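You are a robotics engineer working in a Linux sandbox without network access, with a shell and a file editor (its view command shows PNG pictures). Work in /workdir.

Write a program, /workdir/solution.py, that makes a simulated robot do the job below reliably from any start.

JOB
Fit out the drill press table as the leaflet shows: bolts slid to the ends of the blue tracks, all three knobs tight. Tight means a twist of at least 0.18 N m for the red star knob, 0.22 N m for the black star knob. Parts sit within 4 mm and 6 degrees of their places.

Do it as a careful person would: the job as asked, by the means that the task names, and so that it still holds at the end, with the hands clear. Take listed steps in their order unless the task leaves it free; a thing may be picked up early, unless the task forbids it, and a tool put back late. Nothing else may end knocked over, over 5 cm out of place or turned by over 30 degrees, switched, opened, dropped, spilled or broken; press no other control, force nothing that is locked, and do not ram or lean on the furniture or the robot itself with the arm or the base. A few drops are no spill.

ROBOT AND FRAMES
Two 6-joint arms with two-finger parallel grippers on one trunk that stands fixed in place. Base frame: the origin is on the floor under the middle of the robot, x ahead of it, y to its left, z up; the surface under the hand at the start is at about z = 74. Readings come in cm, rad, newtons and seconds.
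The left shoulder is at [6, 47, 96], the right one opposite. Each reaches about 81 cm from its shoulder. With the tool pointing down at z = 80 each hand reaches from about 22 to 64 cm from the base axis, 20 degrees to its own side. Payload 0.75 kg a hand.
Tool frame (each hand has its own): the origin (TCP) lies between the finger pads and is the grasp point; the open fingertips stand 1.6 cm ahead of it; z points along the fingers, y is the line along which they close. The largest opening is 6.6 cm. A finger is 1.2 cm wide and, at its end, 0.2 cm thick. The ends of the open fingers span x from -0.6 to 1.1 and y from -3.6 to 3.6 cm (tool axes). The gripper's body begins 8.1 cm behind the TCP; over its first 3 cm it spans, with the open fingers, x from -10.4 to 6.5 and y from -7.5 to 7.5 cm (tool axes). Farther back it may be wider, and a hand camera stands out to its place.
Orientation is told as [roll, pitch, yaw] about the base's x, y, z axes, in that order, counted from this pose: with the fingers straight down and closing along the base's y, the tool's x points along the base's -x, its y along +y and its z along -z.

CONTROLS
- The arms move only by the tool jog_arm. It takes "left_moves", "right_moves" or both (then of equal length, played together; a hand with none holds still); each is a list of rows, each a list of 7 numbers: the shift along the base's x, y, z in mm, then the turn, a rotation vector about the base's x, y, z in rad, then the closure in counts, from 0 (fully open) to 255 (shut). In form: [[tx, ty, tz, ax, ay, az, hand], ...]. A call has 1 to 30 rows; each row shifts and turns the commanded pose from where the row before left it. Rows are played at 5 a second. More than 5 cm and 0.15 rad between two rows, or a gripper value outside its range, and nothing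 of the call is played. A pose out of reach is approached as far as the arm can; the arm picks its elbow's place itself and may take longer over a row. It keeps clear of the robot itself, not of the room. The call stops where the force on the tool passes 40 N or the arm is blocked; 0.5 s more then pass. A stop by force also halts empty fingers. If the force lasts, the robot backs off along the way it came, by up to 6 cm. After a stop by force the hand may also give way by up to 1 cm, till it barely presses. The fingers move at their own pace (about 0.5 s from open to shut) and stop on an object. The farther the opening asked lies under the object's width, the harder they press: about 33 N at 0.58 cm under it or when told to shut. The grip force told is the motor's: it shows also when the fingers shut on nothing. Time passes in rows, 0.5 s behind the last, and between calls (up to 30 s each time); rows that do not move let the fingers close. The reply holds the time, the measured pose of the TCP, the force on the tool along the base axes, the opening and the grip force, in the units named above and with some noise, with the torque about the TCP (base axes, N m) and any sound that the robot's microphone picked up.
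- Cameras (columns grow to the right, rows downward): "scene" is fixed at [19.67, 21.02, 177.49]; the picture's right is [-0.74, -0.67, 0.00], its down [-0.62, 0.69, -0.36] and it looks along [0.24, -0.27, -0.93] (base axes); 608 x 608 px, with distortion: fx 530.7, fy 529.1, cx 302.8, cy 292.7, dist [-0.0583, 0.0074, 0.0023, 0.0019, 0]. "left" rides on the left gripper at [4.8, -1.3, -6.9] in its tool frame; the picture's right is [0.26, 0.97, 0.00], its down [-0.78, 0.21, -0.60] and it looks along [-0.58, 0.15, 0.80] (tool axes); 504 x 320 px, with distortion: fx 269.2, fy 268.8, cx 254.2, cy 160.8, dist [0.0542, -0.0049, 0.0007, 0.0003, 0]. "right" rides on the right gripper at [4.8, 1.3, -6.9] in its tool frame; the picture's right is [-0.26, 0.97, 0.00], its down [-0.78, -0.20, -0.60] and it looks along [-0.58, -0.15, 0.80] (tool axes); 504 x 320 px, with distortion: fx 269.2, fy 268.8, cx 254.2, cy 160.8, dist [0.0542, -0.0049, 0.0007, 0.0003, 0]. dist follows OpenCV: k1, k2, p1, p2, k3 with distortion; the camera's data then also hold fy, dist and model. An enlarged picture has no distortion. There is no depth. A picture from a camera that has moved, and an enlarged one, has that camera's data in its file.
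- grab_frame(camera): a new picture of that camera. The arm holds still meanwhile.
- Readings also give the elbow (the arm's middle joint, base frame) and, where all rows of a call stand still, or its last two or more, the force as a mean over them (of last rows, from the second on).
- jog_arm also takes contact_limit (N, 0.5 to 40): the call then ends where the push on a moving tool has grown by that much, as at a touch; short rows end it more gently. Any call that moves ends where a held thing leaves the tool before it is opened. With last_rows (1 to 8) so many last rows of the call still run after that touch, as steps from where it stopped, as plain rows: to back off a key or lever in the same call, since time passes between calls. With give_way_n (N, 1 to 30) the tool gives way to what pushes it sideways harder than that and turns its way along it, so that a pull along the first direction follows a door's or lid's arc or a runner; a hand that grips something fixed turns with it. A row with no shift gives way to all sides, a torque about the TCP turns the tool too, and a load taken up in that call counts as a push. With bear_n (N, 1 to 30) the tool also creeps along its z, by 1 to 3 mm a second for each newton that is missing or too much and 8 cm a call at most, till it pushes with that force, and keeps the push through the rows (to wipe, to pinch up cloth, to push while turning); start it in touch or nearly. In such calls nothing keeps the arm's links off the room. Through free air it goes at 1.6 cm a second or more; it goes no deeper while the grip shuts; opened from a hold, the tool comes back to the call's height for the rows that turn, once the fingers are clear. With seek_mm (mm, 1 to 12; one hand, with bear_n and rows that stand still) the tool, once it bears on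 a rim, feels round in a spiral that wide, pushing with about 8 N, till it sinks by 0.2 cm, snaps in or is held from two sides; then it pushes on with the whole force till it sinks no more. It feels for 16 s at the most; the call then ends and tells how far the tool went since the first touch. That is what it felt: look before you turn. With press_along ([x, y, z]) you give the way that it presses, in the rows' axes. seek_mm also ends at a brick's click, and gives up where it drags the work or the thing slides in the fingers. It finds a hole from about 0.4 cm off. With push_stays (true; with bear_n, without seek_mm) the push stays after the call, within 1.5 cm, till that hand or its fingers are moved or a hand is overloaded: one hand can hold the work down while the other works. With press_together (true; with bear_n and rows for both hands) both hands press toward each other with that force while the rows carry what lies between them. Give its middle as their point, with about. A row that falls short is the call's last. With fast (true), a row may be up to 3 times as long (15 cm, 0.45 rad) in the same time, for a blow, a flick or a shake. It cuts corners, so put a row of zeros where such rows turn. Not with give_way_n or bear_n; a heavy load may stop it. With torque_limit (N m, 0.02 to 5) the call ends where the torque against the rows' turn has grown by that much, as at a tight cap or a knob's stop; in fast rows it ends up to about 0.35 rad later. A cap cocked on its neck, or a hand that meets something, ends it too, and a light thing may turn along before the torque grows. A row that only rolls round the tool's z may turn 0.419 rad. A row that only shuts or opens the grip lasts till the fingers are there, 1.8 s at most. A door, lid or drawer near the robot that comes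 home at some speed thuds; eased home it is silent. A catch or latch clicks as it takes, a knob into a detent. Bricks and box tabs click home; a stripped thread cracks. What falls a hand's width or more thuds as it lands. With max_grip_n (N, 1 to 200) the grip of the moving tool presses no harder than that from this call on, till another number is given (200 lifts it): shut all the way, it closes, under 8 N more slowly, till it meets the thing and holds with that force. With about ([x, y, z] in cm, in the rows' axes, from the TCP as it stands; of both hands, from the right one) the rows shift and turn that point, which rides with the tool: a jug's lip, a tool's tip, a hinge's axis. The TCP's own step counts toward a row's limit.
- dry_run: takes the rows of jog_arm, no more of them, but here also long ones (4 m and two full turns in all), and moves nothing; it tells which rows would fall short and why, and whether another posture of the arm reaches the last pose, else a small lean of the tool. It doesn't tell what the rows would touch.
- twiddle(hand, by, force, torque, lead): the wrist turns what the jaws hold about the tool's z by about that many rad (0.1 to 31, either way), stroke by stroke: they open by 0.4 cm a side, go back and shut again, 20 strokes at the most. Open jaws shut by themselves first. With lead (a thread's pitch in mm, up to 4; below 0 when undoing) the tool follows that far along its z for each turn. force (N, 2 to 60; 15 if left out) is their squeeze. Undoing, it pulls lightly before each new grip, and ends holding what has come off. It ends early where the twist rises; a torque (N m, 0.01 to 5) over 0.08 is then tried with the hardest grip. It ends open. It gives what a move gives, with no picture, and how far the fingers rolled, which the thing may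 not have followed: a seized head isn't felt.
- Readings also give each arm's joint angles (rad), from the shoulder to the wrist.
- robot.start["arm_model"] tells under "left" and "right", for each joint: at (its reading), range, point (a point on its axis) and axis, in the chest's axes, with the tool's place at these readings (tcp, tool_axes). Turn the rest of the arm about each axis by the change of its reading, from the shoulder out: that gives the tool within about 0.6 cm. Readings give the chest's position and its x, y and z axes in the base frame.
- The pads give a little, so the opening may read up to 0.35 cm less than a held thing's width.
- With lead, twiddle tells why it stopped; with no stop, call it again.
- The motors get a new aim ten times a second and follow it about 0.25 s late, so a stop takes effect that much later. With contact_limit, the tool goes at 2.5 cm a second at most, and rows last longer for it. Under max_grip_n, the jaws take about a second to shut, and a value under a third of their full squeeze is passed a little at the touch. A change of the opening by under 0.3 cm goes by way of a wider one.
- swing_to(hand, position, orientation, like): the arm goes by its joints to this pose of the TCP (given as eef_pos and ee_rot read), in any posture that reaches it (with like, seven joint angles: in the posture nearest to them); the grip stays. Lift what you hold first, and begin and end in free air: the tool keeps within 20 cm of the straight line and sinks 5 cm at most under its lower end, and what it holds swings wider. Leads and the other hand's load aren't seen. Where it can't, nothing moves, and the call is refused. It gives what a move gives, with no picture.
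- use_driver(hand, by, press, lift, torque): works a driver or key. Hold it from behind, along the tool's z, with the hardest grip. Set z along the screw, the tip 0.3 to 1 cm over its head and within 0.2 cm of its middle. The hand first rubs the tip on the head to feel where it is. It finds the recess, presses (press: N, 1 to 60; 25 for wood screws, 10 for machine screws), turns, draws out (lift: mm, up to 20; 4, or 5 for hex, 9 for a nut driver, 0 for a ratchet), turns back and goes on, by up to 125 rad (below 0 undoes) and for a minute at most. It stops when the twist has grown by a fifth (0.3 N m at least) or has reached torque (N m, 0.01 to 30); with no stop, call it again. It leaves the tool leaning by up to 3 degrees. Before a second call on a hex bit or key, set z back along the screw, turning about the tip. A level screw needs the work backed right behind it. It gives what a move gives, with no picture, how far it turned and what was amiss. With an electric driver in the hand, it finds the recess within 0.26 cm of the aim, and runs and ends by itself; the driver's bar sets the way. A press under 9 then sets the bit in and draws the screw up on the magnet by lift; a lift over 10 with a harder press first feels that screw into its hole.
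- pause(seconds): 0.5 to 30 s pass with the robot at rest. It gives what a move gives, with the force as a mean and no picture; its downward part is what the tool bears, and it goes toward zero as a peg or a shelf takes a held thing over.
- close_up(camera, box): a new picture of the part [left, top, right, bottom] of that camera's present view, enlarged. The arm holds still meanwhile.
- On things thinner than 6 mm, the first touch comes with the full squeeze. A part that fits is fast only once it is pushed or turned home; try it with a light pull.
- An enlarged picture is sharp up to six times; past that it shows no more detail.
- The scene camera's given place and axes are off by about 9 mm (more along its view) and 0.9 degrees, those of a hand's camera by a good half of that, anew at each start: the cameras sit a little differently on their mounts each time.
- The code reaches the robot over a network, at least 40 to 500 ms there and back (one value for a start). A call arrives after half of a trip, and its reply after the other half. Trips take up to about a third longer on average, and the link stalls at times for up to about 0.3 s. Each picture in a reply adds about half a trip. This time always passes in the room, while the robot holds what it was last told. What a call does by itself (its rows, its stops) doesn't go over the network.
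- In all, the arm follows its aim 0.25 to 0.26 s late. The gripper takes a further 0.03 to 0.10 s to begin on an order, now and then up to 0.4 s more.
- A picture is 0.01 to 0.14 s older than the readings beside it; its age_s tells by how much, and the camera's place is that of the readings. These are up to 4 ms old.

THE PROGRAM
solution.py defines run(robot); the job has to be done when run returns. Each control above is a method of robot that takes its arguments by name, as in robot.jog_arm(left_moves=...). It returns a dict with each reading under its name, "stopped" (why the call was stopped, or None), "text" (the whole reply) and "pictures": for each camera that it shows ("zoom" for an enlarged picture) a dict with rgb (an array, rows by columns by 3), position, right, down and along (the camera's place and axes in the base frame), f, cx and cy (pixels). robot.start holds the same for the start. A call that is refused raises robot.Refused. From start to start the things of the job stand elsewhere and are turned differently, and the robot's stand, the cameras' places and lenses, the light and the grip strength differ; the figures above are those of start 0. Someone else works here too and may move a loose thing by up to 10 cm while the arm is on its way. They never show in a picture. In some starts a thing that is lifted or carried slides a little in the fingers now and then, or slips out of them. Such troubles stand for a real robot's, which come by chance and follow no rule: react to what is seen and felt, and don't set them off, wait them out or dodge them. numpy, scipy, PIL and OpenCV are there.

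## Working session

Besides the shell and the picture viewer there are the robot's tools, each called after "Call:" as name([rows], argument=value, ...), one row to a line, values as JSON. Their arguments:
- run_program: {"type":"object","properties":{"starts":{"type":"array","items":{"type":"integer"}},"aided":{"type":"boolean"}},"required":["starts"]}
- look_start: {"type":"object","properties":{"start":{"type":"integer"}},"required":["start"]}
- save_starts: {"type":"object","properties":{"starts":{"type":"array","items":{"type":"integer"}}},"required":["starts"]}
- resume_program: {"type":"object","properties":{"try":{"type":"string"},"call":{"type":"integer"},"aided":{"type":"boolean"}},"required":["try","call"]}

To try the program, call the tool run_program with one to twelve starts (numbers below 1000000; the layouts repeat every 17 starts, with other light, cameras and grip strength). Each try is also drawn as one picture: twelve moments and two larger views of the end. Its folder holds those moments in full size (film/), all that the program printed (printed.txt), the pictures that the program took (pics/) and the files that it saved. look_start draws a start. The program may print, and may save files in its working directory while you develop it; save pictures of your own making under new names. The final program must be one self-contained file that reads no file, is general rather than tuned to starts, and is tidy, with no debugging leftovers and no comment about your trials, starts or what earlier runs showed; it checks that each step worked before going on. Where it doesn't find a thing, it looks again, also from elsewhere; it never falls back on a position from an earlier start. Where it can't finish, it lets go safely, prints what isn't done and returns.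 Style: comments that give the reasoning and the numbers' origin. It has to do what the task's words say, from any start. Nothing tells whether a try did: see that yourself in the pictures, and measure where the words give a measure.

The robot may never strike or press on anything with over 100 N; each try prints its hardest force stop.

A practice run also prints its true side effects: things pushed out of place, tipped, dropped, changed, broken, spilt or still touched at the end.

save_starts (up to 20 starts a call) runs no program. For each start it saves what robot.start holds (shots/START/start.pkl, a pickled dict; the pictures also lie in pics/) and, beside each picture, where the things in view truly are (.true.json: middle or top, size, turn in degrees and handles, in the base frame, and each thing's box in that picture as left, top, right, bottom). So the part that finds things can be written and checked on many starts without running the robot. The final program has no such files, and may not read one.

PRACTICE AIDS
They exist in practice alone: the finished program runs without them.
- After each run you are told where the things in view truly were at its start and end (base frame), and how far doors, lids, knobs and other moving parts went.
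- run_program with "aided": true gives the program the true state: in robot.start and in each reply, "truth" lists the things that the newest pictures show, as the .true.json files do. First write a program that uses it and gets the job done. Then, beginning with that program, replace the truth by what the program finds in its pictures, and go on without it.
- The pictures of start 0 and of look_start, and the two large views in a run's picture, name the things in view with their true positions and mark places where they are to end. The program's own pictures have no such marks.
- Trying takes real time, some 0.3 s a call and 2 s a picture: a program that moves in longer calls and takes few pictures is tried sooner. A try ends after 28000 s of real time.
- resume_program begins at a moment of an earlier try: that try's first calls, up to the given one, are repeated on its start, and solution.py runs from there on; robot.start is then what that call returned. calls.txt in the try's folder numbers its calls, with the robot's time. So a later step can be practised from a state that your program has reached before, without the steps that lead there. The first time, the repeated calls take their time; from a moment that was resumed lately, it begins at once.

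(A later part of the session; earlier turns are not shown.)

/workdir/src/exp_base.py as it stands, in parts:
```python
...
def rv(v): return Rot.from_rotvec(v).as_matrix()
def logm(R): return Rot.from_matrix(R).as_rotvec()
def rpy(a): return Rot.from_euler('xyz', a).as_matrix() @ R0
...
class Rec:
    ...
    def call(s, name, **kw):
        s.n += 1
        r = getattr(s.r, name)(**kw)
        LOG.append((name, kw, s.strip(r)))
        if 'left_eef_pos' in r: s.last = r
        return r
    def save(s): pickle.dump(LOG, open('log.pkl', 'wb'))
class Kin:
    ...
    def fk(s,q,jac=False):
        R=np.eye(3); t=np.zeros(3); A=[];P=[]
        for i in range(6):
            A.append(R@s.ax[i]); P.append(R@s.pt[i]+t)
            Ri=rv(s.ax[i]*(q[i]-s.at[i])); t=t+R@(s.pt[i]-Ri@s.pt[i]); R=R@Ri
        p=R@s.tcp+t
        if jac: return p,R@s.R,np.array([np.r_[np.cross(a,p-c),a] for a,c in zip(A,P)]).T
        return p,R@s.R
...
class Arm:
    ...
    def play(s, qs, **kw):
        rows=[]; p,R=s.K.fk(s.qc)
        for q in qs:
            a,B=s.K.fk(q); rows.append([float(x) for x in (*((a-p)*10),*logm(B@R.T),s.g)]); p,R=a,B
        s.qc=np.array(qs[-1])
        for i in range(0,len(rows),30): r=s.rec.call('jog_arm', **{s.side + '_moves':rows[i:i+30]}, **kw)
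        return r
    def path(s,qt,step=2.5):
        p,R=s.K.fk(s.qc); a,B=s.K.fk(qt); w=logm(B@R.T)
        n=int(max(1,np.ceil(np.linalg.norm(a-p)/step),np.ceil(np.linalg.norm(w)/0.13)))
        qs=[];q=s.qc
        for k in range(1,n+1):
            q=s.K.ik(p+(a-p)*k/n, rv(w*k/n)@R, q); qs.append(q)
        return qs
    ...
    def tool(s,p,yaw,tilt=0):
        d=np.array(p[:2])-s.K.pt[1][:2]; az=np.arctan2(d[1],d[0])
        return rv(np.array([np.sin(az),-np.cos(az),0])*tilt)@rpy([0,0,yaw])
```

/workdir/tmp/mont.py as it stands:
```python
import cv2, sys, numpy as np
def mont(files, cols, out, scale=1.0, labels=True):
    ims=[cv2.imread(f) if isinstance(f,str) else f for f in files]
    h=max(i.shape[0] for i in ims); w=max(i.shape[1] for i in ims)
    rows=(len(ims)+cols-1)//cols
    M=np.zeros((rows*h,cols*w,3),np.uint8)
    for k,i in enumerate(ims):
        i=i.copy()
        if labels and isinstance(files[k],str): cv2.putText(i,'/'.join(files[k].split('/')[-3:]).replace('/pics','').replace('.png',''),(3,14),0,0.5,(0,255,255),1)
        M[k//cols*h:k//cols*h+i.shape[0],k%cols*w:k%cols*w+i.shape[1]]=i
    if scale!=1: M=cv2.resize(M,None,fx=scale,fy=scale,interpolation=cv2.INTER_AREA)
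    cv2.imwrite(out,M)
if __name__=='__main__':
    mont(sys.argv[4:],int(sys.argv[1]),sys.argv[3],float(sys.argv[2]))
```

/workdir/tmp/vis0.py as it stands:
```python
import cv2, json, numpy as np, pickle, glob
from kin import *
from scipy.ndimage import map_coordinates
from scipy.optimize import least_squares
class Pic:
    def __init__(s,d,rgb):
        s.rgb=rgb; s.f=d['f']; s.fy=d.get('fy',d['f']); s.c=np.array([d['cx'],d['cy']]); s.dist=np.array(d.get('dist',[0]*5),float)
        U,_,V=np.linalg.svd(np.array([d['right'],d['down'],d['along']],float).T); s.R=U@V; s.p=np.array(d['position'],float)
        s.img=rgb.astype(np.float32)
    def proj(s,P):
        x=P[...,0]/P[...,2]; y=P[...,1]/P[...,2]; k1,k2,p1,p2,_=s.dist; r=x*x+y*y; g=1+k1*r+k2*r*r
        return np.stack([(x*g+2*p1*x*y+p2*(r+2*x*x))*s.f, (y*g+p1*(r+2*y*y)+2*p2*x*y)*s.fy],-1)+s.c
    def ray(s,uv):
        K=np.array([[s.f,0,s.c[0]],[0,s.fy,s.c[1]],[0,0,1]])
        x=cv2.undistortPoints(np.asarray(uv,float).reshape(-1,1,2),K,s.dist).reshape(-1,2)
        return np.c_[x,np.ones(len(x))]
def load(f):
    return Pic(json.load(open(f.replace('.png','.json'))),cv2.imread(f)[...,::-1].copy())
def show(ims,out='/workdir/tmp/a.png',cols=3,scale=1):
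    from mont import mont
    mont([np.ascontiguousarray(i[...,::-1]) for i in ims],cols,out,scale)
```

```bash
cd /workdir; cat > tmp/vis1.py <<'EOF'
from vis0 import *
def unit(v): return np.asarray(v, float) / np.linalg.norm(v)
def pose(R=np.eye(3),t=(0,0,0)):
    T=np.eye(4); T[:3,:3]=R; T[:3,3]=t; return T
def inv(T): return pose(T[:3,:3].T,-T[:3,:3].T@T[:3,3])
def apply(T,P): return np.asarray(P,float)@T[:3,:3].T+T[:3,3]
def flat(x,y,z,yaw): return pose(rv([0,0,yaw]),(x,y,z))
COL=dict(bench=(0,0,0),wood=(.45,.2,-.15),pocket=(.1,.2,-.17),blue=(-.03,-.5,.39),slot=(-.4,-.5,.4),cherry=(.17,.5,-.24),hole=(-1.1,.5,-.4),finger=(-1.,.14,0))
NAMES=list(COL); CF=np.array([COL[k] for k in NAMES])
class Solid:
    def __init__(s,poly,z0,z1,mat,cut=False,smooth=False):
        s.poly=np.array(poly,float); s.z=(z0,z1); s.mat=NAMES.index(mat); s.cut=cut; s.smooth=smooth
        d=np.roll(s.poly,-1,0)-s.poly; n=np.c_[d[:,1],-d[:,0],0*d[:,0]]; n/=np.linalg.norm(n,axis=1)[:,None]
        s.N=np.r_[n,[[0,0,1],[0,0,-1]]]; s.D=np.r_[(n[:,:2]*s.poly).sum(1),z1,-z0]
    def edges(s):
        a=s.poly; b=np.roll(a,-1,0); z=lambda p,h:np.c_[p,np.full(len(p),h)]
        E=[np.stack([z(a,h),z(b,h)],1) for h in s.z]+[np.stack([z(a,s.z[0]),z(a,s.z[1])],1)]
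        return np.concatenate(E)
    def span(s,o,d):
        den=d@s.N.T; den=np.where(np.abs(den)<1e-9,1e-9,den); t=(s.D-s.N@o)/den
        a=np.where(den<0,t,-1e9); b=np.where(den>0,t,1e9); ia=a.argmax(1); ib=b.argmin(1); k=np.arange(len(d))
        return a[k,ia],b[k,ib],s.N[ia],-s.N[ib]
def box(x0,x1,y0,y1,z0,z1,mat,cut=False): return Solid([(x0,y0),(x1,y0),(x1,y1),(x0,y1)],z0,z1,mat,cut)
def cast(solids,o,d):
    n=len(d); T=np.full(n,1e9); M=np.zeros(n,int); N=np.zeros((n,3))
    cuts=[(c.span(o,d),c.mat) for c in solids if c.cut]
    for s in solids:
        if s.cut: continue
        a,b,nn,_=s.span(o,d); m=np.full(n,s.mat)
        for _ in range(2):
            for (ca,cb,_,cn),cm in cuts:
                k=(ca<=a)&(a<cb); a=np.where(k,cb,a); nn=np.where(k[:,None],cn,nn); m=np.where(k,cm,m)
        k=(a<b)&(a>0)&(a<T); T[k]=a[k]; M[k]=m[k]; N[k]=nn[k]
    return T,M,N
def table(W=1.0,S=0.45,END=7.45,PV=-1.2,PH=2.9,NU=4.7,NH=1.2,PD=1.4,TU=9.5,TD=.95):
    e=.002
    S_=[box(-14,14,-9.5,9.5,-2.4,0,'wood'),box(-PH,PH,PV-PH,PV+PH,-PD,e,'pocket',True),box(-NU,NU,PV-NH,PV+NH,-PD,e,'pocket',True)]
    for u in(-TU,TU): S_+=[box(u-W,u+W,-9.5-e,END,-1.1,e,'blue'),box(u-S,u+S,-9.5-2*e,END,-TD,2*e,'slot',True)]
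    return S_
def feats(c):
    l=np.log(np.maximum(c,0)+6); return np.stack([l.mean(-1),l[...,0]-l[...,1],l[...,2]-l[...,1]],-1)
def samples(pic,solids,C,spacing=7):
    """C: camera pose in body frame"""
    Ci=inv(C); E=np.concatenate([s.edges() for s in solids]); h,w=pic.img.shape[:2]
    P=[];Tn=[];ID=[]
    for i,(a,b) in enumerate(E):
        z=max(3,min(apply(Ci,a)[2],apply(Ci,b)[2])); n=int(min(120,np.linalg.norm(b-a)*pic.f/z/spacing))+1
        P.append(a+np.outer((np.arange(n)+.5)/n,b-a)); Tn.append(np.tile(unit(b-a),(n,1))); ID+= [i]*n
    P=np.concatenate(P);Tn=np.concatenate(Tn);ID=np.array(ID)
    X=apply(Ci,P); k=(X[:,2]>2)&(np.abs(X[:,:2]).max(1)<1.3*X[:,2]); P,Tn,X,ID=P[k],Tn[k],X[k],ID[k]
    uv=pic.proj(X); t=pic.proj(apply(Ci,P+Tn*.01))-uv; t/=np.linalg.norm(t,axis=1)[:,None]+1e-12; n=np.c_[-t[:,1],t[:,0]]
    k=(uv>4).all(1)&(uv[:,0]<w-5)&(uv[:,1]<h-5); P,X,uv,n,ID=P[k],X[k],uv[k],n[k],ID[k]
    side=[]
    for off in(-3,-.5,.5,3):
        d=(X/X[:,2:]+np.c_[n*off/pic.f,np.zeros(len(n))])@C[:3,:3].T
        T,M,N=cast(solids,C[:3,3],d); N[T>1e8]=(0,0,1)
        F=CF[M].copy(); F[:,0]+=.5*(N[:,2]-1); side.append((T,F))
    (T0,F0),(T1,F1),(T2,F2),(T3,F3)=side
    near=np.minimum(np.abs(T1-X[:,2]),np.abs(T2-X[:,2]))<.25
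    ok=near&(np.abs(F2-F1).max(1)>.15)&(np.abs(F0-F1).max(1)<.1)&(np.abs(F3-F2).max(1)<.1)&(np.minimum(T1,T2)>X[:,2]-.3)
    return P[ok],uv[ok],n[ok],F1[ok],F2[ok],ID[ok]
def search(pic,uv,n,Fa,Fb,reach):
    s=np.arange(-reach-3,reach+3.01,.5); t=np.c_[n[:,1],-n[:,0]]
    prof=0
    for k in(-2,-1,0,1,2):
        g=(uv[:,None]+n[:,None]*s[None,:,None]+t[:,None]*k).astype(np.float32)
        prof=prof+cv2.remap(pic.img,g[...,0],g[...,1],cv2.INTER_CUBIC,borderMode=cv2.BORDER_REPLICATE)/5
    F=feats(prof); m=len(s); i=np.arange(6,m-6)
    D=F[:,i+5]-F[:,i-5]; E=(Fb-Fa)[:,None]
    sig=np.stack([.3+.25*np.abs(E[...,0]),.05+.25*np.abs(E[...,1:]).max(-1),.05+.25*np.abs(E[...,1:]).max(-1)],-1)
    match=np.exp(-.5*(((D-E)/sig)**2).sum(-1))
    wt=np.array([1,2.5,2.5]); agree=(D*wt*E*wt).sum(-1)/np.linalg.norm(E*wt,axis=-1)
    G=np.linalg.norm(prof[:,2:]-prof[:,:-2],axis=-1); G=np.pad(G,((0,0),(1,1)),'edge'); G=(G+.5*np.roll(G,1,1)+.5*np.roll(G,-1,1))/2
    peak=(G[:,i]>=G[:,i-1])&(G[:,i]>G[:,i+1])&(G[:,i]>3)
    sharp=G[:,i]/(np.linalg.norm(prof[:,i+5]-prof[:,i-5],axis=-1)+10)
    sc=peak*match*np.clip(agree/.3,0,1)*np.clip(sharp/.2,0,1)**2*np.exp(-.5*(s[i]/reach)**2)
    j=sc.argmax(1); k=np.arange(len(uv)); best=sc[k,j]; j=i[j]
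    a,b,c=G[k,j-1],G[k,j],G[k,j+1]; off=s[j]+.25*(a-c)/np.minimum(a-2*b+c,-1e-6)
    return off,best>.1
def fit(pic,solids,C,reaches=(16,10,6,3,2),prior=(3,.1),ret=False):
    C0=C.copy(); x=np.zeros(6)
    for reach in reaches:
        C=C0@pose(rv(x[3:]),x[:3])
        P,uv,n,Fa,Fb,ID=samples(pic,solids,C); off,ok=search(pic,uv,n,Fa,Fb,reach)
        tg=(uv*n).sum(1)+off
        f=lambda x:(pic.proj(apply(inv(C0@pose(rv(x[3:]),x[:3])),P[ok]))*n[ok]).sum(1)-tg[ok]
        sc=max(.4,reach/5)
        r=least_squares(lambda x:np.r_[f(x)/sc,x[:3]/prior[0],x[3:]/prior[1]],x,loss='cauchy'); x=r.x
    C=C0@pose(rv(x[3:]),x[:3]); res=f(x)
    vis=pic.rgb.copy()
    for q,o in zip(pic.proj(apply(inv(C),P)),ok): cv2.circle(vis,tuple(np.round(q).astype(int)),1,(0,255,0) if o else (255,0,0),-1)
    return C,res,vis,(P[ok],n[ok],tg[ok],ID[ok])
EOF
cat > tmp/an4.py <<'EOF'
from vis1 import *
vs=[];out=[]
for run,T,names in [('003_start0',flat(50.6,2.0,76.4,np.radians(98)),['005','064','066','069','071','074','076','078','081','083']),('004_start7',flat(53.5,0,76.4,np.radians(-91)),['007','009','012','014','017','019','022','033'])]:
    D=np.eye(4)
    for nme in names:
        pic=load(glob.glob(f'/workdir/runs/{run}/pics/{nme}_*.png')[0]); Cr=pose(pic.R,pic.p)
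        C,res,vis,m=fit(pic,table(),inv(T)@Cr@D,reaches=(30,20,12,8,5,3,2)); Cw=T@C; D=inv(Cr)@Cw
        print(nme,len(res),'med res %.2f'%np.median(np.abs(res)),'dp mm',(Cw[:3,3]-pic.p)*10,'drot',np.degrees(logm(Cw[:3,:3]@pic.R.T))); vs.append(vis); out.append((run,nme,pic,C,m))
show(vs[:7]+vs[10:11]+vs[-1:]); pickle.dump(out,open('fits.pkl','wb'))
EOF
cd tmp; time python3 an4.py
```

```text
005 228 med res 0.18 dp mm [-13.54  -5.24   3.63] drot [ 1.25 -3.17 -4.92]
064 322 med res 0.15 dp mm [-14.07  -5.15   3.68] drot [ 1.38 -3.07 -5.37]
066 300 med res 0.11 dp mm [-10.08   1.73   4.22] drot [ 1.01 -3.24 -5.32]
069 390 med res 0.16 dp mm [-1.73  3.75  6.52] drot [ 0.97 -3.1  -5.33]
071 234 med res 0.27 dp mm [-12.36 -13.57   3.37] drot [ 1.36 -2.94 -5.07]
074 372 med res 0.14 dp mm [-11.13   1.92   3.07] drot [ 1.83 -3.67 -5.34]
076 253 med res 0.15 dp mm [-10.32   3.51  -0.21] drot [ 1.94 -4.02 -5.36]
078 395 med res 0.25 dp mm [-14.75  -2.01   2.88] drot [ 1.12 -3.23 -5.7 ]
081 403 med res 0.24 dp mm [-14.74  -2.44   3.19] drot [ 1.22 -3.19 -5.6 ]
083 415 med res 0.21 dp mm [-14.43  -2.8    3.35] drot [ 1.28 -3.06 -5.59]
007 362 med res 0.26 dp mm [ 12.25 -13.45  -0.51] drot [ 1.54  4.34 -0.78]
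009 358 med res 0.27 dp mm [ 12.46 -13.41  -0.74] drot [ 1.59  4.37 -0.79]
012 375 med res 0.27 dp mm [ 12.64 -13.56  -0.51] drot [ 1.59  4.41 -0.85]
014 366 med res 0.28 dp mm [ 12.51 -13.2   -0.37] drot [ 1.52  4.44 -0.85]
017 374 med res 0.22 dp mm [ 12.61 -13.13  -0.52] drot [ 1.53  4.42 -0.76]
019 315 med res 0.24 dp mm [ 12.32 -13.07  -0.52] drot [ 1.4   4.37 -0.85]
022 329 med res 0.21 dp mm [ 12.79 -13.59  -0.36] drot [ 1.49  4.5  -0.77]
033 341 med res 0.13 dp mm [  6.92 -25.06  -1.2 ] drot [ 1.61  1.95 -3.56]
real	0m16.098s
user	0m11.906s
sys	0m1.078s
```

View /workdir/tmp/a.png

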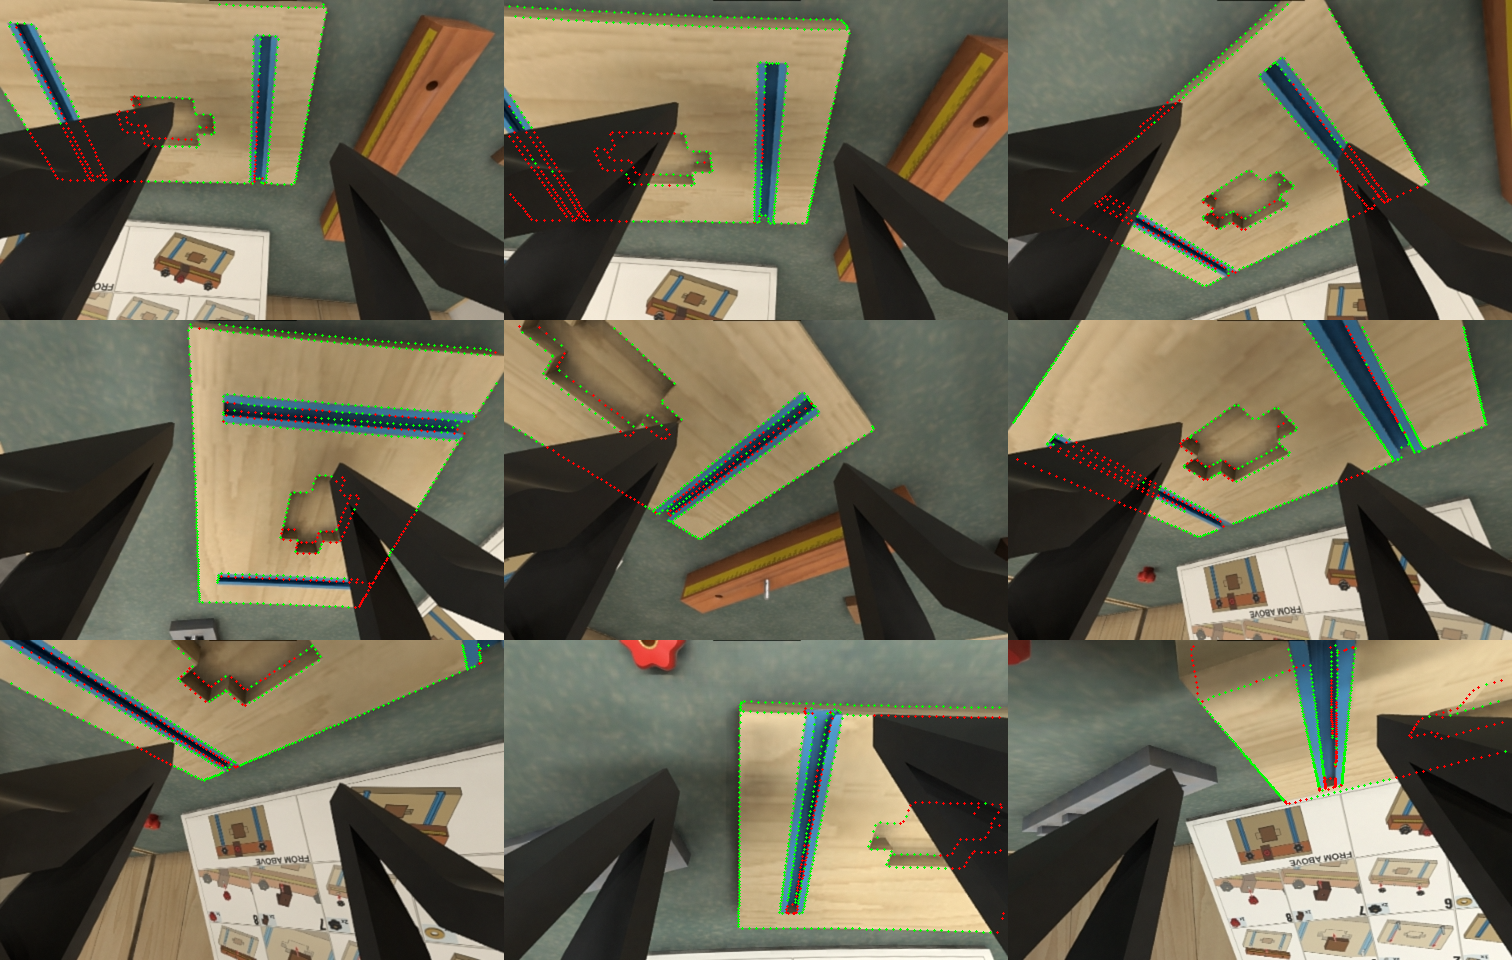

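```bash
cd /workdir; cat >> src/exp_base.py <<'EOF'
def seed(K,p,R):
    S=K.pt[1]; L1=np.linalg.norm(K.pt[2]-S); L2=np.linalg.norm(K.pt[4]-K.pt[2]); Lw=np.linalg.norm(K.tcp-K.pt[4])
    def arm(W):
        d=W-S; r=np.hypot(d[0],d[1]); D=np.linalg.norm(d)
        if D>L1+L2-.3: return None
        al=np.arctan2(d[2],r)+np.arccos((L1*L1+D*D-L2*L2)/(2*L1*D)); be=np.arctan2(d[2]-L1*np.sin(al),r-L1*np.cos(al))
        return np.array([np.arctan2(d[1],d[0])*K.ax[0][2],-al,al-be])
    a=arm(p-Lw*R[:,2])
    if a is None: return None
    q=np.r_[K.at[:3]+a-arm(K.pt[4]),0,0,0]; _,B,Jm=K.fk(q,True); f,n=Jm[3:,3],Jm[3:,4]; z=R[:,2]
    q[4]=np.arccos(z@f); q[3]=np.arctan2(z@n,z@np.cross(n,f)); _,B,Jm=K.fk(q,True); q[5]=logm(R@B.T)@Jm[3:,5]
    return q
def jgo(A,q,g=None):
    if g is not None: A.g=g
    n=1
    while True:
        qs=[A.qc+(q-A.qc)*k/n for k in range(n+1)]; P=[A.K.fk(x) for x in qs]
        if all(np.linalg.norm(a[0]-b[0])<4 and np.linalg.norm(logm(a[1]@b[1].T))<.14 for a,b in zip(P,P[1:])): break
        n+=max(1,n//5)
    return A.play(qs[1:])
EOF
cat src/exp_base.py > solution.py; cat >> solution.py <<'EOF'
def run(robot):
    rec = Rec(robot); L = Arm(rec, 'left'); A = Arm(rec, 'right')
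    pic=lambda c: rec.call('grab_frame', camera=c)
    zoom=lambda c,b: rec.call('close_up', camera=c, box=b)
    tb=[t for t in robot.start['truth'] if 'table' in t['name']][0]; c=np.array(tb['centre']); yaw=np.radians(tb['yaw'])
    T=rv([0,0,yaw]); rng=np.random.default_rng(1)
    try:
        park=lambda X,s: jgo(X,seed(X.K,np.array([32,s*42,104.]),rpy([0,0,0])))
        park(L,1); park(A,-1); pic('scene')
        for X,s in((A,-1),(L,1)):
            k=0
            while k<24:
                p=np.array([rng.uniform(28,56),rng.uniform(-26,26)+c[1],rng.uniform(88,104)])
                R=rv(np.r_[rng.normal(0,.25,2),0])@rpy([0,0,rng.uniform(-3.1,3.1)])
                q=seed(X.K,p,R)
                if q is None or abs(q[5])>2.9 or q[4]>2.1 or q[4]<.5 or q[2]<.5 or abs(q[3])>1 or R[2,2]>-.8 or abs(q[5]-X.qc[5])>2.2: continue
                look=R@np.array([-.42,0,.9]); hit=p+look*(76-p[2])/look[2]
                if np.linalg.norm(hit[:2]-c[:2])>8: continue
                jgo(X,q); pic(X.side); k+=1
            # fingers against the table
            p=c+[-9,s*8,14]; jgo(X,seed(X.K,p,X.tool(p,-s*.7,.15)))
            for g in (0,110,200,255):
                jgo(X,X.qc,g); pic(X.side); zoom(X.side,[140,40,392,200])
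            zoom(X.side,[210,85,294,139])
            # track mouth
            m=c+T@[-s*9.5,-9.5,1.2]
            for back,up,tilt in((5,4.5,.75),(0,5,.1)):
                p=m+T@[0,-back,up]; R=rv(T[:,0]*tilt)@rpy([0,0,yaw+np.pi/2]); q=seed(X.K,p,R)
                if q is None: print('no',X.side,back); continue
                X.g=0; jgo(X,seed(X.K,p+[0,0,6],R)); jgo(X,q); r=pic(X.side)['pictures'][X.side]
                d=m-r['position']; u=r['cx']+r['f']*(d@r['right'])/(d@r['along']); v=r['cy']+r['f']*(d@r['down'])/(d@r['along'])
                u=np.clip(u,70,430); v=np.clip(v,45,270); zoom(X.side,[int(u-70),int(v-45),int(u+70),int(v+45)])
                jgo(X,seed(X.K,p+[0,0,8],R))
            if s>0:
                for t in robot.start['truth']:
                    if t['name'] in('cherry fence','stop block'):
                        for off,dy in(([-7,0,10],0),([-4,4,9],-.8)):
                            p=np.array(t['centre'])+off; q=seed(X.K,p,X.tool(p,dy,.3))
                            if q is not None: jgo(X,q); pic(X.side); zoom(X.side,[126,0,378,160])
            park(X,s)
    finally:
        rec.save()
EOF
```

```text
(no output)
```

Call:
run_program(starts=[7,5,24], aided=true)

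```text
start 7: the simulator could not run this start; take another

start 5: the simulator could not run this start; take another

start 24: the simulator could not run this start; take another
```

```bash
cd /workdir; ls runs; for d in $(ls -d runs/* | tail -3); do cat $d/printed.txt | tail -5; ls $d/pics/*zoom.png | xargs -n1 basename | tr '\n' ' '; done
```

```text
002_start0
003_start0
004_start7
005_start24
005_start5
005_start7
068_zoom.png 072_zoom.png 075_zoom.png 079_zoom.png 080_zoom.png 085_zoom.png 091_zoom.png 067_zoom.png 071_zoom.png 074_zoom.png 077_zoom.png 078_zoom.png 083_zoom.png 089_zoom.png 065_zoom.png 068_zoom.png 071_zoom.png 074_zoom.png 076_zoom.png 080_zoom.png 086_zoom.png 
```

```bash
cd /workdir
for d in runs/005*; do ls $d; tail -3 $d/calls.txt; ls $d/pics | tail -2; cat $d/printed.txt | tail; done
cat > tmp/t.py <<'EOF'
import sys; sys.path.insert(0,'/workdir/src')
from exp_base import *
s=pickle.load(open('/workdir/shots/7/start.pkl','rb'))
for side,sg in(('left',1),('right',-1)):
    K=Kin(s['arm_model'][side]); q=np.array(s[side+'_joint angles'])[J]; p,R=K.fk(q); print(side,q*100,seed(K,p,R)*100)
    print(seed(K,np.array([32,sg*42,104.]),rpy([0,0,0]))*100)
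EOF
timeout 20 python3 tmp/t.py
```

```text
pics
printed.txt
solution.py
091_zoom.json
091_zoom.png
pics
printed.txt
solution.py
089_zoom.json
089_zoom.png
pics
printed.txt
solution.py
086_zoom.json
086_zoom.png
left [106.3  37.   98.3   0.  180.3 106.1] [106.3  37.   98.3 314.1 133.9   0.1]
[  19.   -30.8  196.  -314.2  165.1    0.1]
right [ 41.7  20.8 138.9   0.  155.5  41.4] [ 41.7  20.8 138.9  -0.  155.4  41.4]
[ 19.  -30.8 196.   -0.  149.   18.9]tail: cannot open 'runs/005_start24/calls.txt' for reading: No such file or directory
tail: cannot open 'runs/005_start5/calls.txt' for reading: No such file or directory
tail: cannot open 'runs/005_start7/calls.txt' for reading: No such file or directory
```

```bash
cd /workdir; ls runs/005_start7/pics/*.png | xargs -n1 basename | tr '\n' ' '; python3 tmp/mont.py 3 1 tmp/a.png runs/005_start7/pics/{065,071,074,076,080,086}_zoom.png runs/005_start5/pics/{078,083,089}_zoom.png
```

```text
000_left.png 000_right.png 000_scene.png 004_scene.png 006_right.png 009_right.png 011_right.png 013_right.png 016_right.png 018_right.png 020_right.png 023_right.png 025_right.png 027_right.png 030_right.png 032_right.png 034_right.png 037_right.png 039_right.png 041_right.png 044_right.png 046_right.png 048_right.png 051_right.png 053_right.png 056_right.png 058_right.png 060_right.png 064_right.png 065_zoom.png 067_right.png 068_zoom.png 070_right.png 071_zoom.png 073_right.png 074_zoom.png 076_zoom.png 079_right.png 080_zoom.png 085_right.png 086_zoom.png 
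```

View /workdir/tmp/a.png

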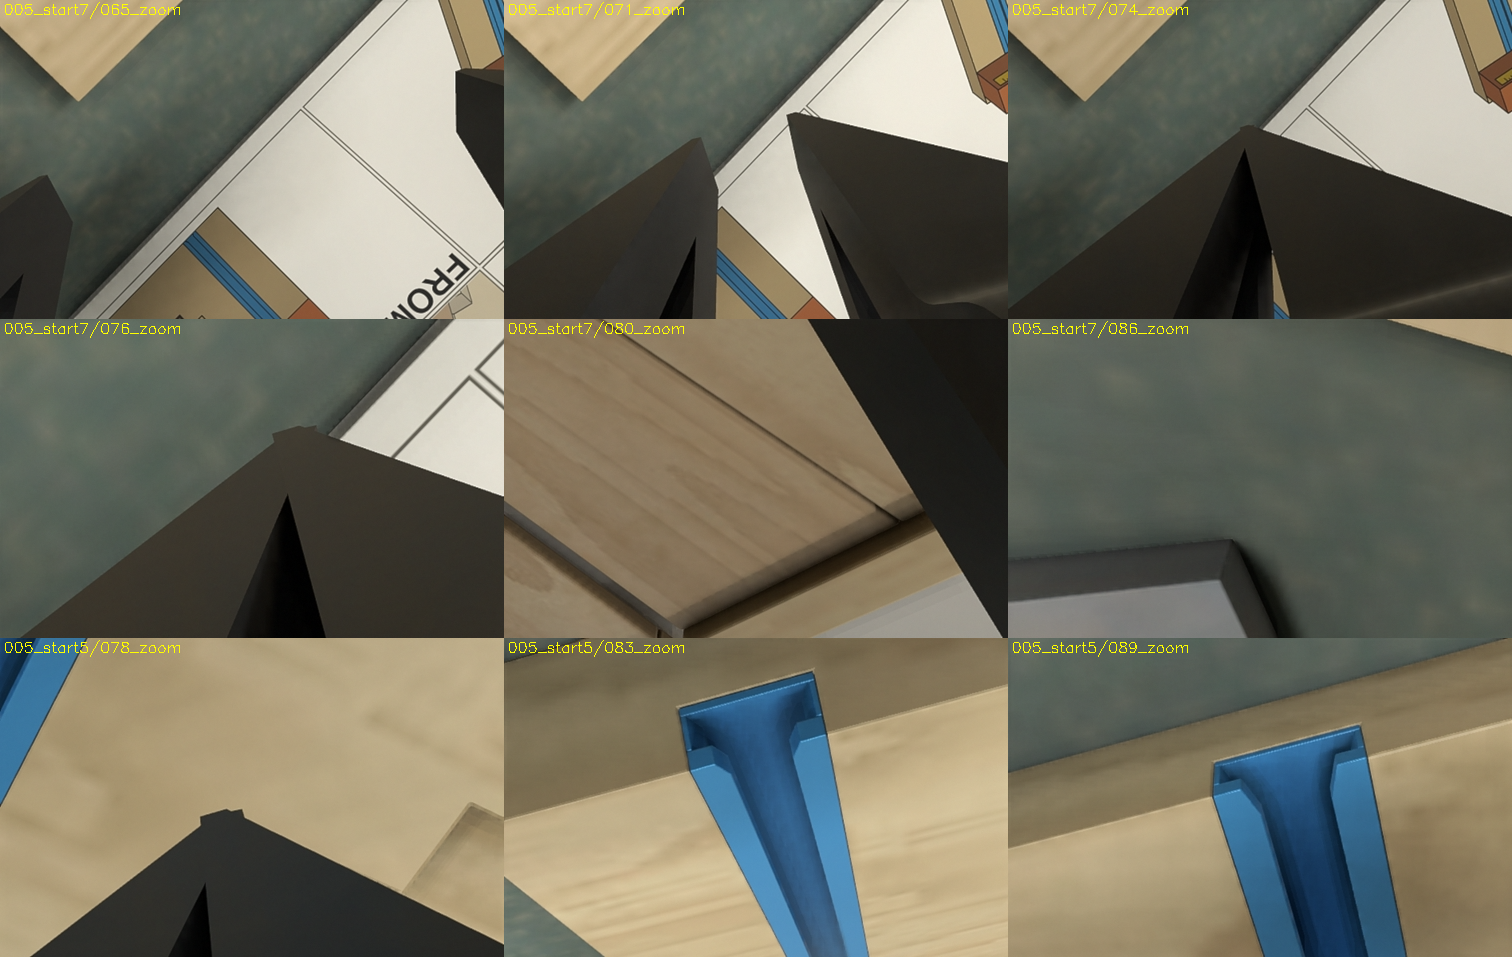

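```bash
cd /workdir; cat > tmp/an5.py <<'EOF'
from vis1 import *
import sys
out={}
for st,T in [(7,flat(53.5,0,76.4,np.radians(-91))),(24,flat(53.5,0,76.4,np.radians(-91))),(5,None)]:
    if T is None:
        t=json.load(open('/workdir/shots/5/pics/000_scene.true.json'))['things'][0]; T=flat(*t['centre'][:2],76.4,np.radians(t['yaw']))
    fs=sorted(glob.glob(f'/workdir/runs/005_start{st}/pics/*_right.png'))[:25]; W=np.eye(3); o=[]
    for f in fs:
        pic=load(f); Cr=pose(pic.R,pic.p); tcp=pic.p+pic.R@np.array([0,-.8,8.5])
        best=None
        for Wk in [W]+([rv(np.radians(w)) for w in ([3,0,0],[-3,0,0],[0,3,0],[0,-3,0])] if len(o)<2 else []):
            C0=pose(Wk@pic.R,tcp+Wk@(pic.p-tcp))
            try: r=fit(pic,table(),inv(T)@C0,reaches=(25,12,6,3,2))
            except Exception as e: continue
            if best is None or len(r[1])>len(best[1]): best=r
        if best is None: continue
        C,res,vis,m=best; Cw=T@C
        good=len(res)>120 and np.median(np.abs(res))<.3
        if good: W=Cw[:3,:3]@pic.R.T; o.append((f,Cr,C,m))
        print(st,f[-13:-10],len(res),'%.2f'%np.median(np.abs(res)),'dp',(Cw[:3,3]-pic.p)*10,'drot',np.degrees(logm(Cw[:3,:3]@pic.R.T)),good) if st==7 or not good else 0
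    out[st]=(T,o)
pickle.dump(out,open('fits2.pkl','wb'))
EOF
cd tmp; time timeout 500 python3 an5.py
```

```text
7 000 54 0.19 dp [ -3.55 -12.71  -1.91] drot [2.96 2.97 0.12] False
7 006 243 0.20 dp [ 15.07 -15.    -1.72] drot [ 0.03  4.41 -1.06] True
7 009 295 0.16 dp [14.37 -8.88 -4.49] drot [ 0.56  4.54 -1.44] True
7 011 268 0.16 dp [13.7  -8.22 -0.02] drot [ 1.57  4.36 -0.31] True
7 013 198 0.10 dp [12.19 -4.91 -2.53] drot [3.28 3.36 1.56] True
7 016 327 0.11 dp [12.02 -4.81 -5.17] drot [2.03 4.39 0.06] True
7 018 273 0.18 dp [ 16.23 -16.06  -1.87] drot [-0.64  3.68 -2.21] True
7 020 268 0.17 dp [ 15.6  -12.66  -1.84] drot [ 1.04  4.6  -0.72] True
7 023 268 0.15 dp [13.93 -8.48 -4.99] drot [ 0.71  4.69 -1.36] True
7 025 233 0.11 dp [10.8  -3.14 -7.04] drot [1.73 4.28 1.51] True
7 027 263 0.10 dp [12.62 -4.24 -5.87] drot [1.76 4.46 1.22] True
7 030 137 0.06 dp [11.8  -8.84 -0.58] drot [2.69 2.13 0.78] True
7 032 202 0.15 dp [15.03 -7.65 -2.4 ] drot [2.06 4.07 1.  ] True
7 034 164 0.09 dp [11.8   1.83 -1.59] drot [3.46 2.94 0.75] True
7 037 175 0.07 dp [ 11.71  -9.94 -10.49] drot [0.7  5.02 1.74] True
7 039 173 0.08 dp [ 11.6  -10.92  -5.27] drot [1.53 3.95 1.97] True
7 041 210 0.18 dp [ 13.94 -15.48  -3.56] drot [ 0.03  4.31 -0.39] True
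7 044 267 0.20 dp [ 16.12 -15.48  -3.4 ] drot [ 0.46  4.23 -0.24] True
7 046 89 0.09 dp [ 27.52 -58.82  38.87] drot [ 6.19 13.24  6.59] False
7 048 224 0.07 dp [16.83 -8.94 -3.86] drot [1.06 4.6  0.64] True
7 051 330 0.15 dp [ 15.71 -17.18  -4.3 ] drot [-0.49  3.82 -1.96] True
7 053 47 0.08 dp [  8.46 -14.58  31.04] drot [-5.39  5.18 -0.33] False
7 056 229 0.28 dp [-7.54 -3.3   9.49] drot [ 2.    2.19 -1.37] True
7 058 0 nan dp [ 1.68 -0.61  1.48] drot [ 2.    2.19 -1.37] False
7 060 81 0.06 dp [  9.9  -15.85  -4.64] drot [1.62 3.65 2.07] False
24 000 44 0.05 dp [4.72 8.06 2.88] drot [ 1.78  2.07 -0.92] False
24 027 241 0.41 dp [  1.04 -13.23 -10.43] drot [2.12 3.27 1.34] False
24 039 34 0.04 dp [ -1.62 -19.48  14.42] drot [4.   2.3  0.41] False
24 048 95 0.06 dp [  8.19 -15.44  -7.94] drot [0.86 4.97 2.19] False
24 056 5 0.18 dp [ 2.01 12.86  2.4 ] drot [-0.23  5.51 -2.9 ] False
5 000 71 0.11 dp [ 6.68 -5.69 -3.33] drot [-0.88  0.82 -0.48] False
numpy/_core/fromnumeric.py:3860: RuntimeWarning: Mean of empty slice.
  return _methods._mean(a, axis=axis, dtype=dtype,
numpy/_core/_methods.py:144: RuntimeWarning: invalid value encountered in scalar divide
  ret = ret.dtype.type(ret / rcount)

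real	0m38.140s
user	0m37.271s
sys	0m0.485s
```

```bash
cd /workdir; cat > tmp/an6.py <<'EOF'
from vis1 import *
D=pickle.load(open('fits2.pkl','rb'))
S=table(); E=np.concatenate([s.edges() for s in S]); acc={}
for st,(T,o) in D.items():
  for f,Cr,C,(P,n,tg,ID) in o:
    pic=load(f); pr=lambda P:(pic.proj(apply(inv(C),P))*n).sum(1)
    r=tg-pr(P)
    for ax in(0,1,2):
        e=np.zeros(3); e[ax]=.01; g=(pr(P+e)-pr(P))/.01
        for i,ri,gi in zip(ID,r,g): acc.setdefault((i,ax),[]).append((ri,gi))
for i,(a,b) in enumerate(E):
    if (i,0) not in acc or len(acc[i,0])<40: continue
    d=np.abs(b-a).argmax(); ax=1-d if d<2 else 0
    A=np.array(acc[i,ax]); B=np.array(acc[i,2]); k=np.abs(A[:,1])>3
    if k.sum()>5: print(i,a,b,len(A),'shift along',ax,'mm %.2f'%(10*np.median(A[k,0]/A[k,1])),'px %.2f'%np.median(np.abs(A[:,0])))
# mouth
ims=[]
for a,b in (('082_right','083_zoom'),('088_right','089_zoom')):
    d='/workdir/runs/005_start5/pics/'; fs=sorted(glob.glob(d+'*.png')); z=load(d+b+'.png'); pic=load(fs[fs.index(d+b+'.png')-1]); T=D[5][0]
    f,Cr,C,_=D[5][1][3]; W=(T@C)[:3,:3]@Cr[:3,:3].T; tcp=pic.p+pic.R@np.array([0,-.8,8.5])
    C,res,vis,m=fit(pic,table(),inv(T)@pose(W@pic.R,tcp+W@(pic.p-tcp)),reaches=(25,12,6,3,2)); print(len(res),np.median(np.abs(res)),C[:3,3]); ims.append(vis)
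    for plane in('top','front'):
        g=np.arange(-1.6,1.6,.00635); h=np.arange(320)*.00635
        U,V=np.meshgrid(9.5+g,h)
        P=np.stack([U,-8-V,0*U],-1) if plane=='top' else np.stack([U,-9.5+0*U,.3-V],-1)
        uv=z.proj(apply(inv(C),P)).astype(np.float32); im=cv2.remap(z.rgb,uv[...,0],uv[...,1],cv2.INTER_CUBIC); im=np.clip(im*1.5,0,255).astype(np.uint8)
        for k in np.arange(-1.5,1.6,.1): x=int((k+1.6)/.00635); cv2.line(im,(x,0),(x,14 if abs(k*2-round(k*2))<.01 else 6),(255,255,255),1)
        for k in np.arange(0,2,.1): y=int(k/.00635); cv2.line(im,(0,y),(14 if abs((k-.3*(plane!='top'))*2-round((k-.3*(plane!='top'))*2))<.01 else 6,y),(255,255,255),1)
        ims.append(im)
show(ims)
EOF
cd tmp; time timeout 500 python3 an6.py
```

```text
0 [-14.   -9.5  -2.4] [14.  -9.5 -2.4] 521 shift along 1 mm 0.17 px 0.18
1 [14.  -9.5 -2.4] [14.   9.5 -2.4] 470 shift along 0 mm -0.07 px 0.11
4 [-14.   -9.5   0. ] [14.  -9.5  0. ] 1446 shift along 1 mm -0.05 px 0.07
5 [14.  -9.5  0. ] [14.   9.5  0. ] 1333 shift along 0 mm 0.08 px 0.09
6 [14.   9.5  0. ] [-14.    9.5   0. ] 2378 shift along 1 mm 0.04 px 0.05
7 [-14.    9.5   0. ] [-14.   -9.5   0. ] 797 shift along 0 mm -0.06 px 0.09
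9 [14.  -9.5 -2.4] [14.  -9.5  0. ] 77 shift along 0 mm -0.13 px 0.16
10 [14.   9.5 -2.4] [14.   9.5  0. ] 51 shift along 0 mm -0.08 px 0.11
14 [ 2.9  1.7 -1.4] [-2.9  1.7 -1.4] 217 shift along 1 mm 0.11 px 0.08
15 [-2.9  1.7 -1.4] [-2.9 -4.1 -1.4] 96 shift along 0 mm 0.14 px 0.12
16 [-2.9 -4.1  0. ] [ 2.9 -4.1  0. ] 273 shift along 1 mm -0.15 px 0.17
17 [ 2.9 -4.1  0. ] [2.9 1.7 0. ] 223 shift along 0 mm 0.10 px 0.14
18 [2.9 1.7 0. ] [-2.9  1.7  0. ] 373 shift along 1 mm -1.03 px 0.77
19 [-2.9  1.7  0. ] [-2.9 -4.1  0. ] 167 shift along 0 mm 0.87 px 0.64
26 [ 4.7  0.  -1.4] [-4.7  0.  -1.4] 124 shift along 1 mm 0.40 px 0.33
27 [-4.7  0.  -1.4] [-4.7 -2.4 -1.4] 70 shift along 0 mm 0.15 px 0.11
28 [-4.7 -2.4  0. ] [ 4.7 -2.4  0. ] 181 shift along 1 mm 0.08 px 0.13
29 [ 4.7 -2.4  0. ] [4.7 0.  0. ] 178 shift along 0 mm -0.55 px 0.48
30 [4.7 0.  0. ] [-4.7  0.   0. ] 227 shift along 1 mm -0.11 px 0.14
31 [-4.7  0.   0. ] [-4.7 -2.4  0. ] 109 shift along 0 mm 0.49 px 0.33
41 [-8.5 -9.5  0. ] [-8.5   7.45  0.  ] 536 shift along 0 mm -0.59 px 0.43
42 [-8.5   7.45  0.  ] [-10.5    7.45   0.  ] 80 shift along 1 mm -0.30 px 0.21
43 [-10.5    7.45   0.  ] [-10.5  -9.5   0. ] 427 shift along 0 mm 0.49 px 0.34
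53 [-9.05 -9.5   0.  ] [-9.05  7.45  0.  ] 65 shift along 0 mm -0.11 px 0.14
54 [-9.05  7.45  0.  ] [-9.95  7.45  0.  ] 45 shift along 1 mm -0.37 px 0.25
65 [10.5 -9.5  0. ] [10.5   7.45  0.  ] 1442 shift along 0 mm -0.40 px 0.43
66 [10.5   7.45  0.  ] [8.5  7.45 0.  ] 109 shift along 1 mm -0.06 px 0.09
67 [8.5  7.45 0.  ] [ 8.5 -9.5  0. ] 1481 shift along 0 mm 0.42 px 0.41
75 [ 9.05  7.45 -0.95] [ 9.05 -9.5  -0.95] 199 shift along 0 mm 0.34 px 0.50
77 [ 9.95 -9.5   0.  ] [9.95 7.45 0.  ] 709 shift along 0 mm -0.10 px 0.12
79 [9.05 7.45 0.  ] [ 9.05 -9.5   0.  ] 307 shift along 0 mm 0.11 px 0.14
314 0.2610364206349516 [  8.65 -21.89   6.59]
361 0.1386696634137934 [  8.59 -14.71  11.01]
real	0m3.718s
user	0m3.522s
sys	0m0.308s
```

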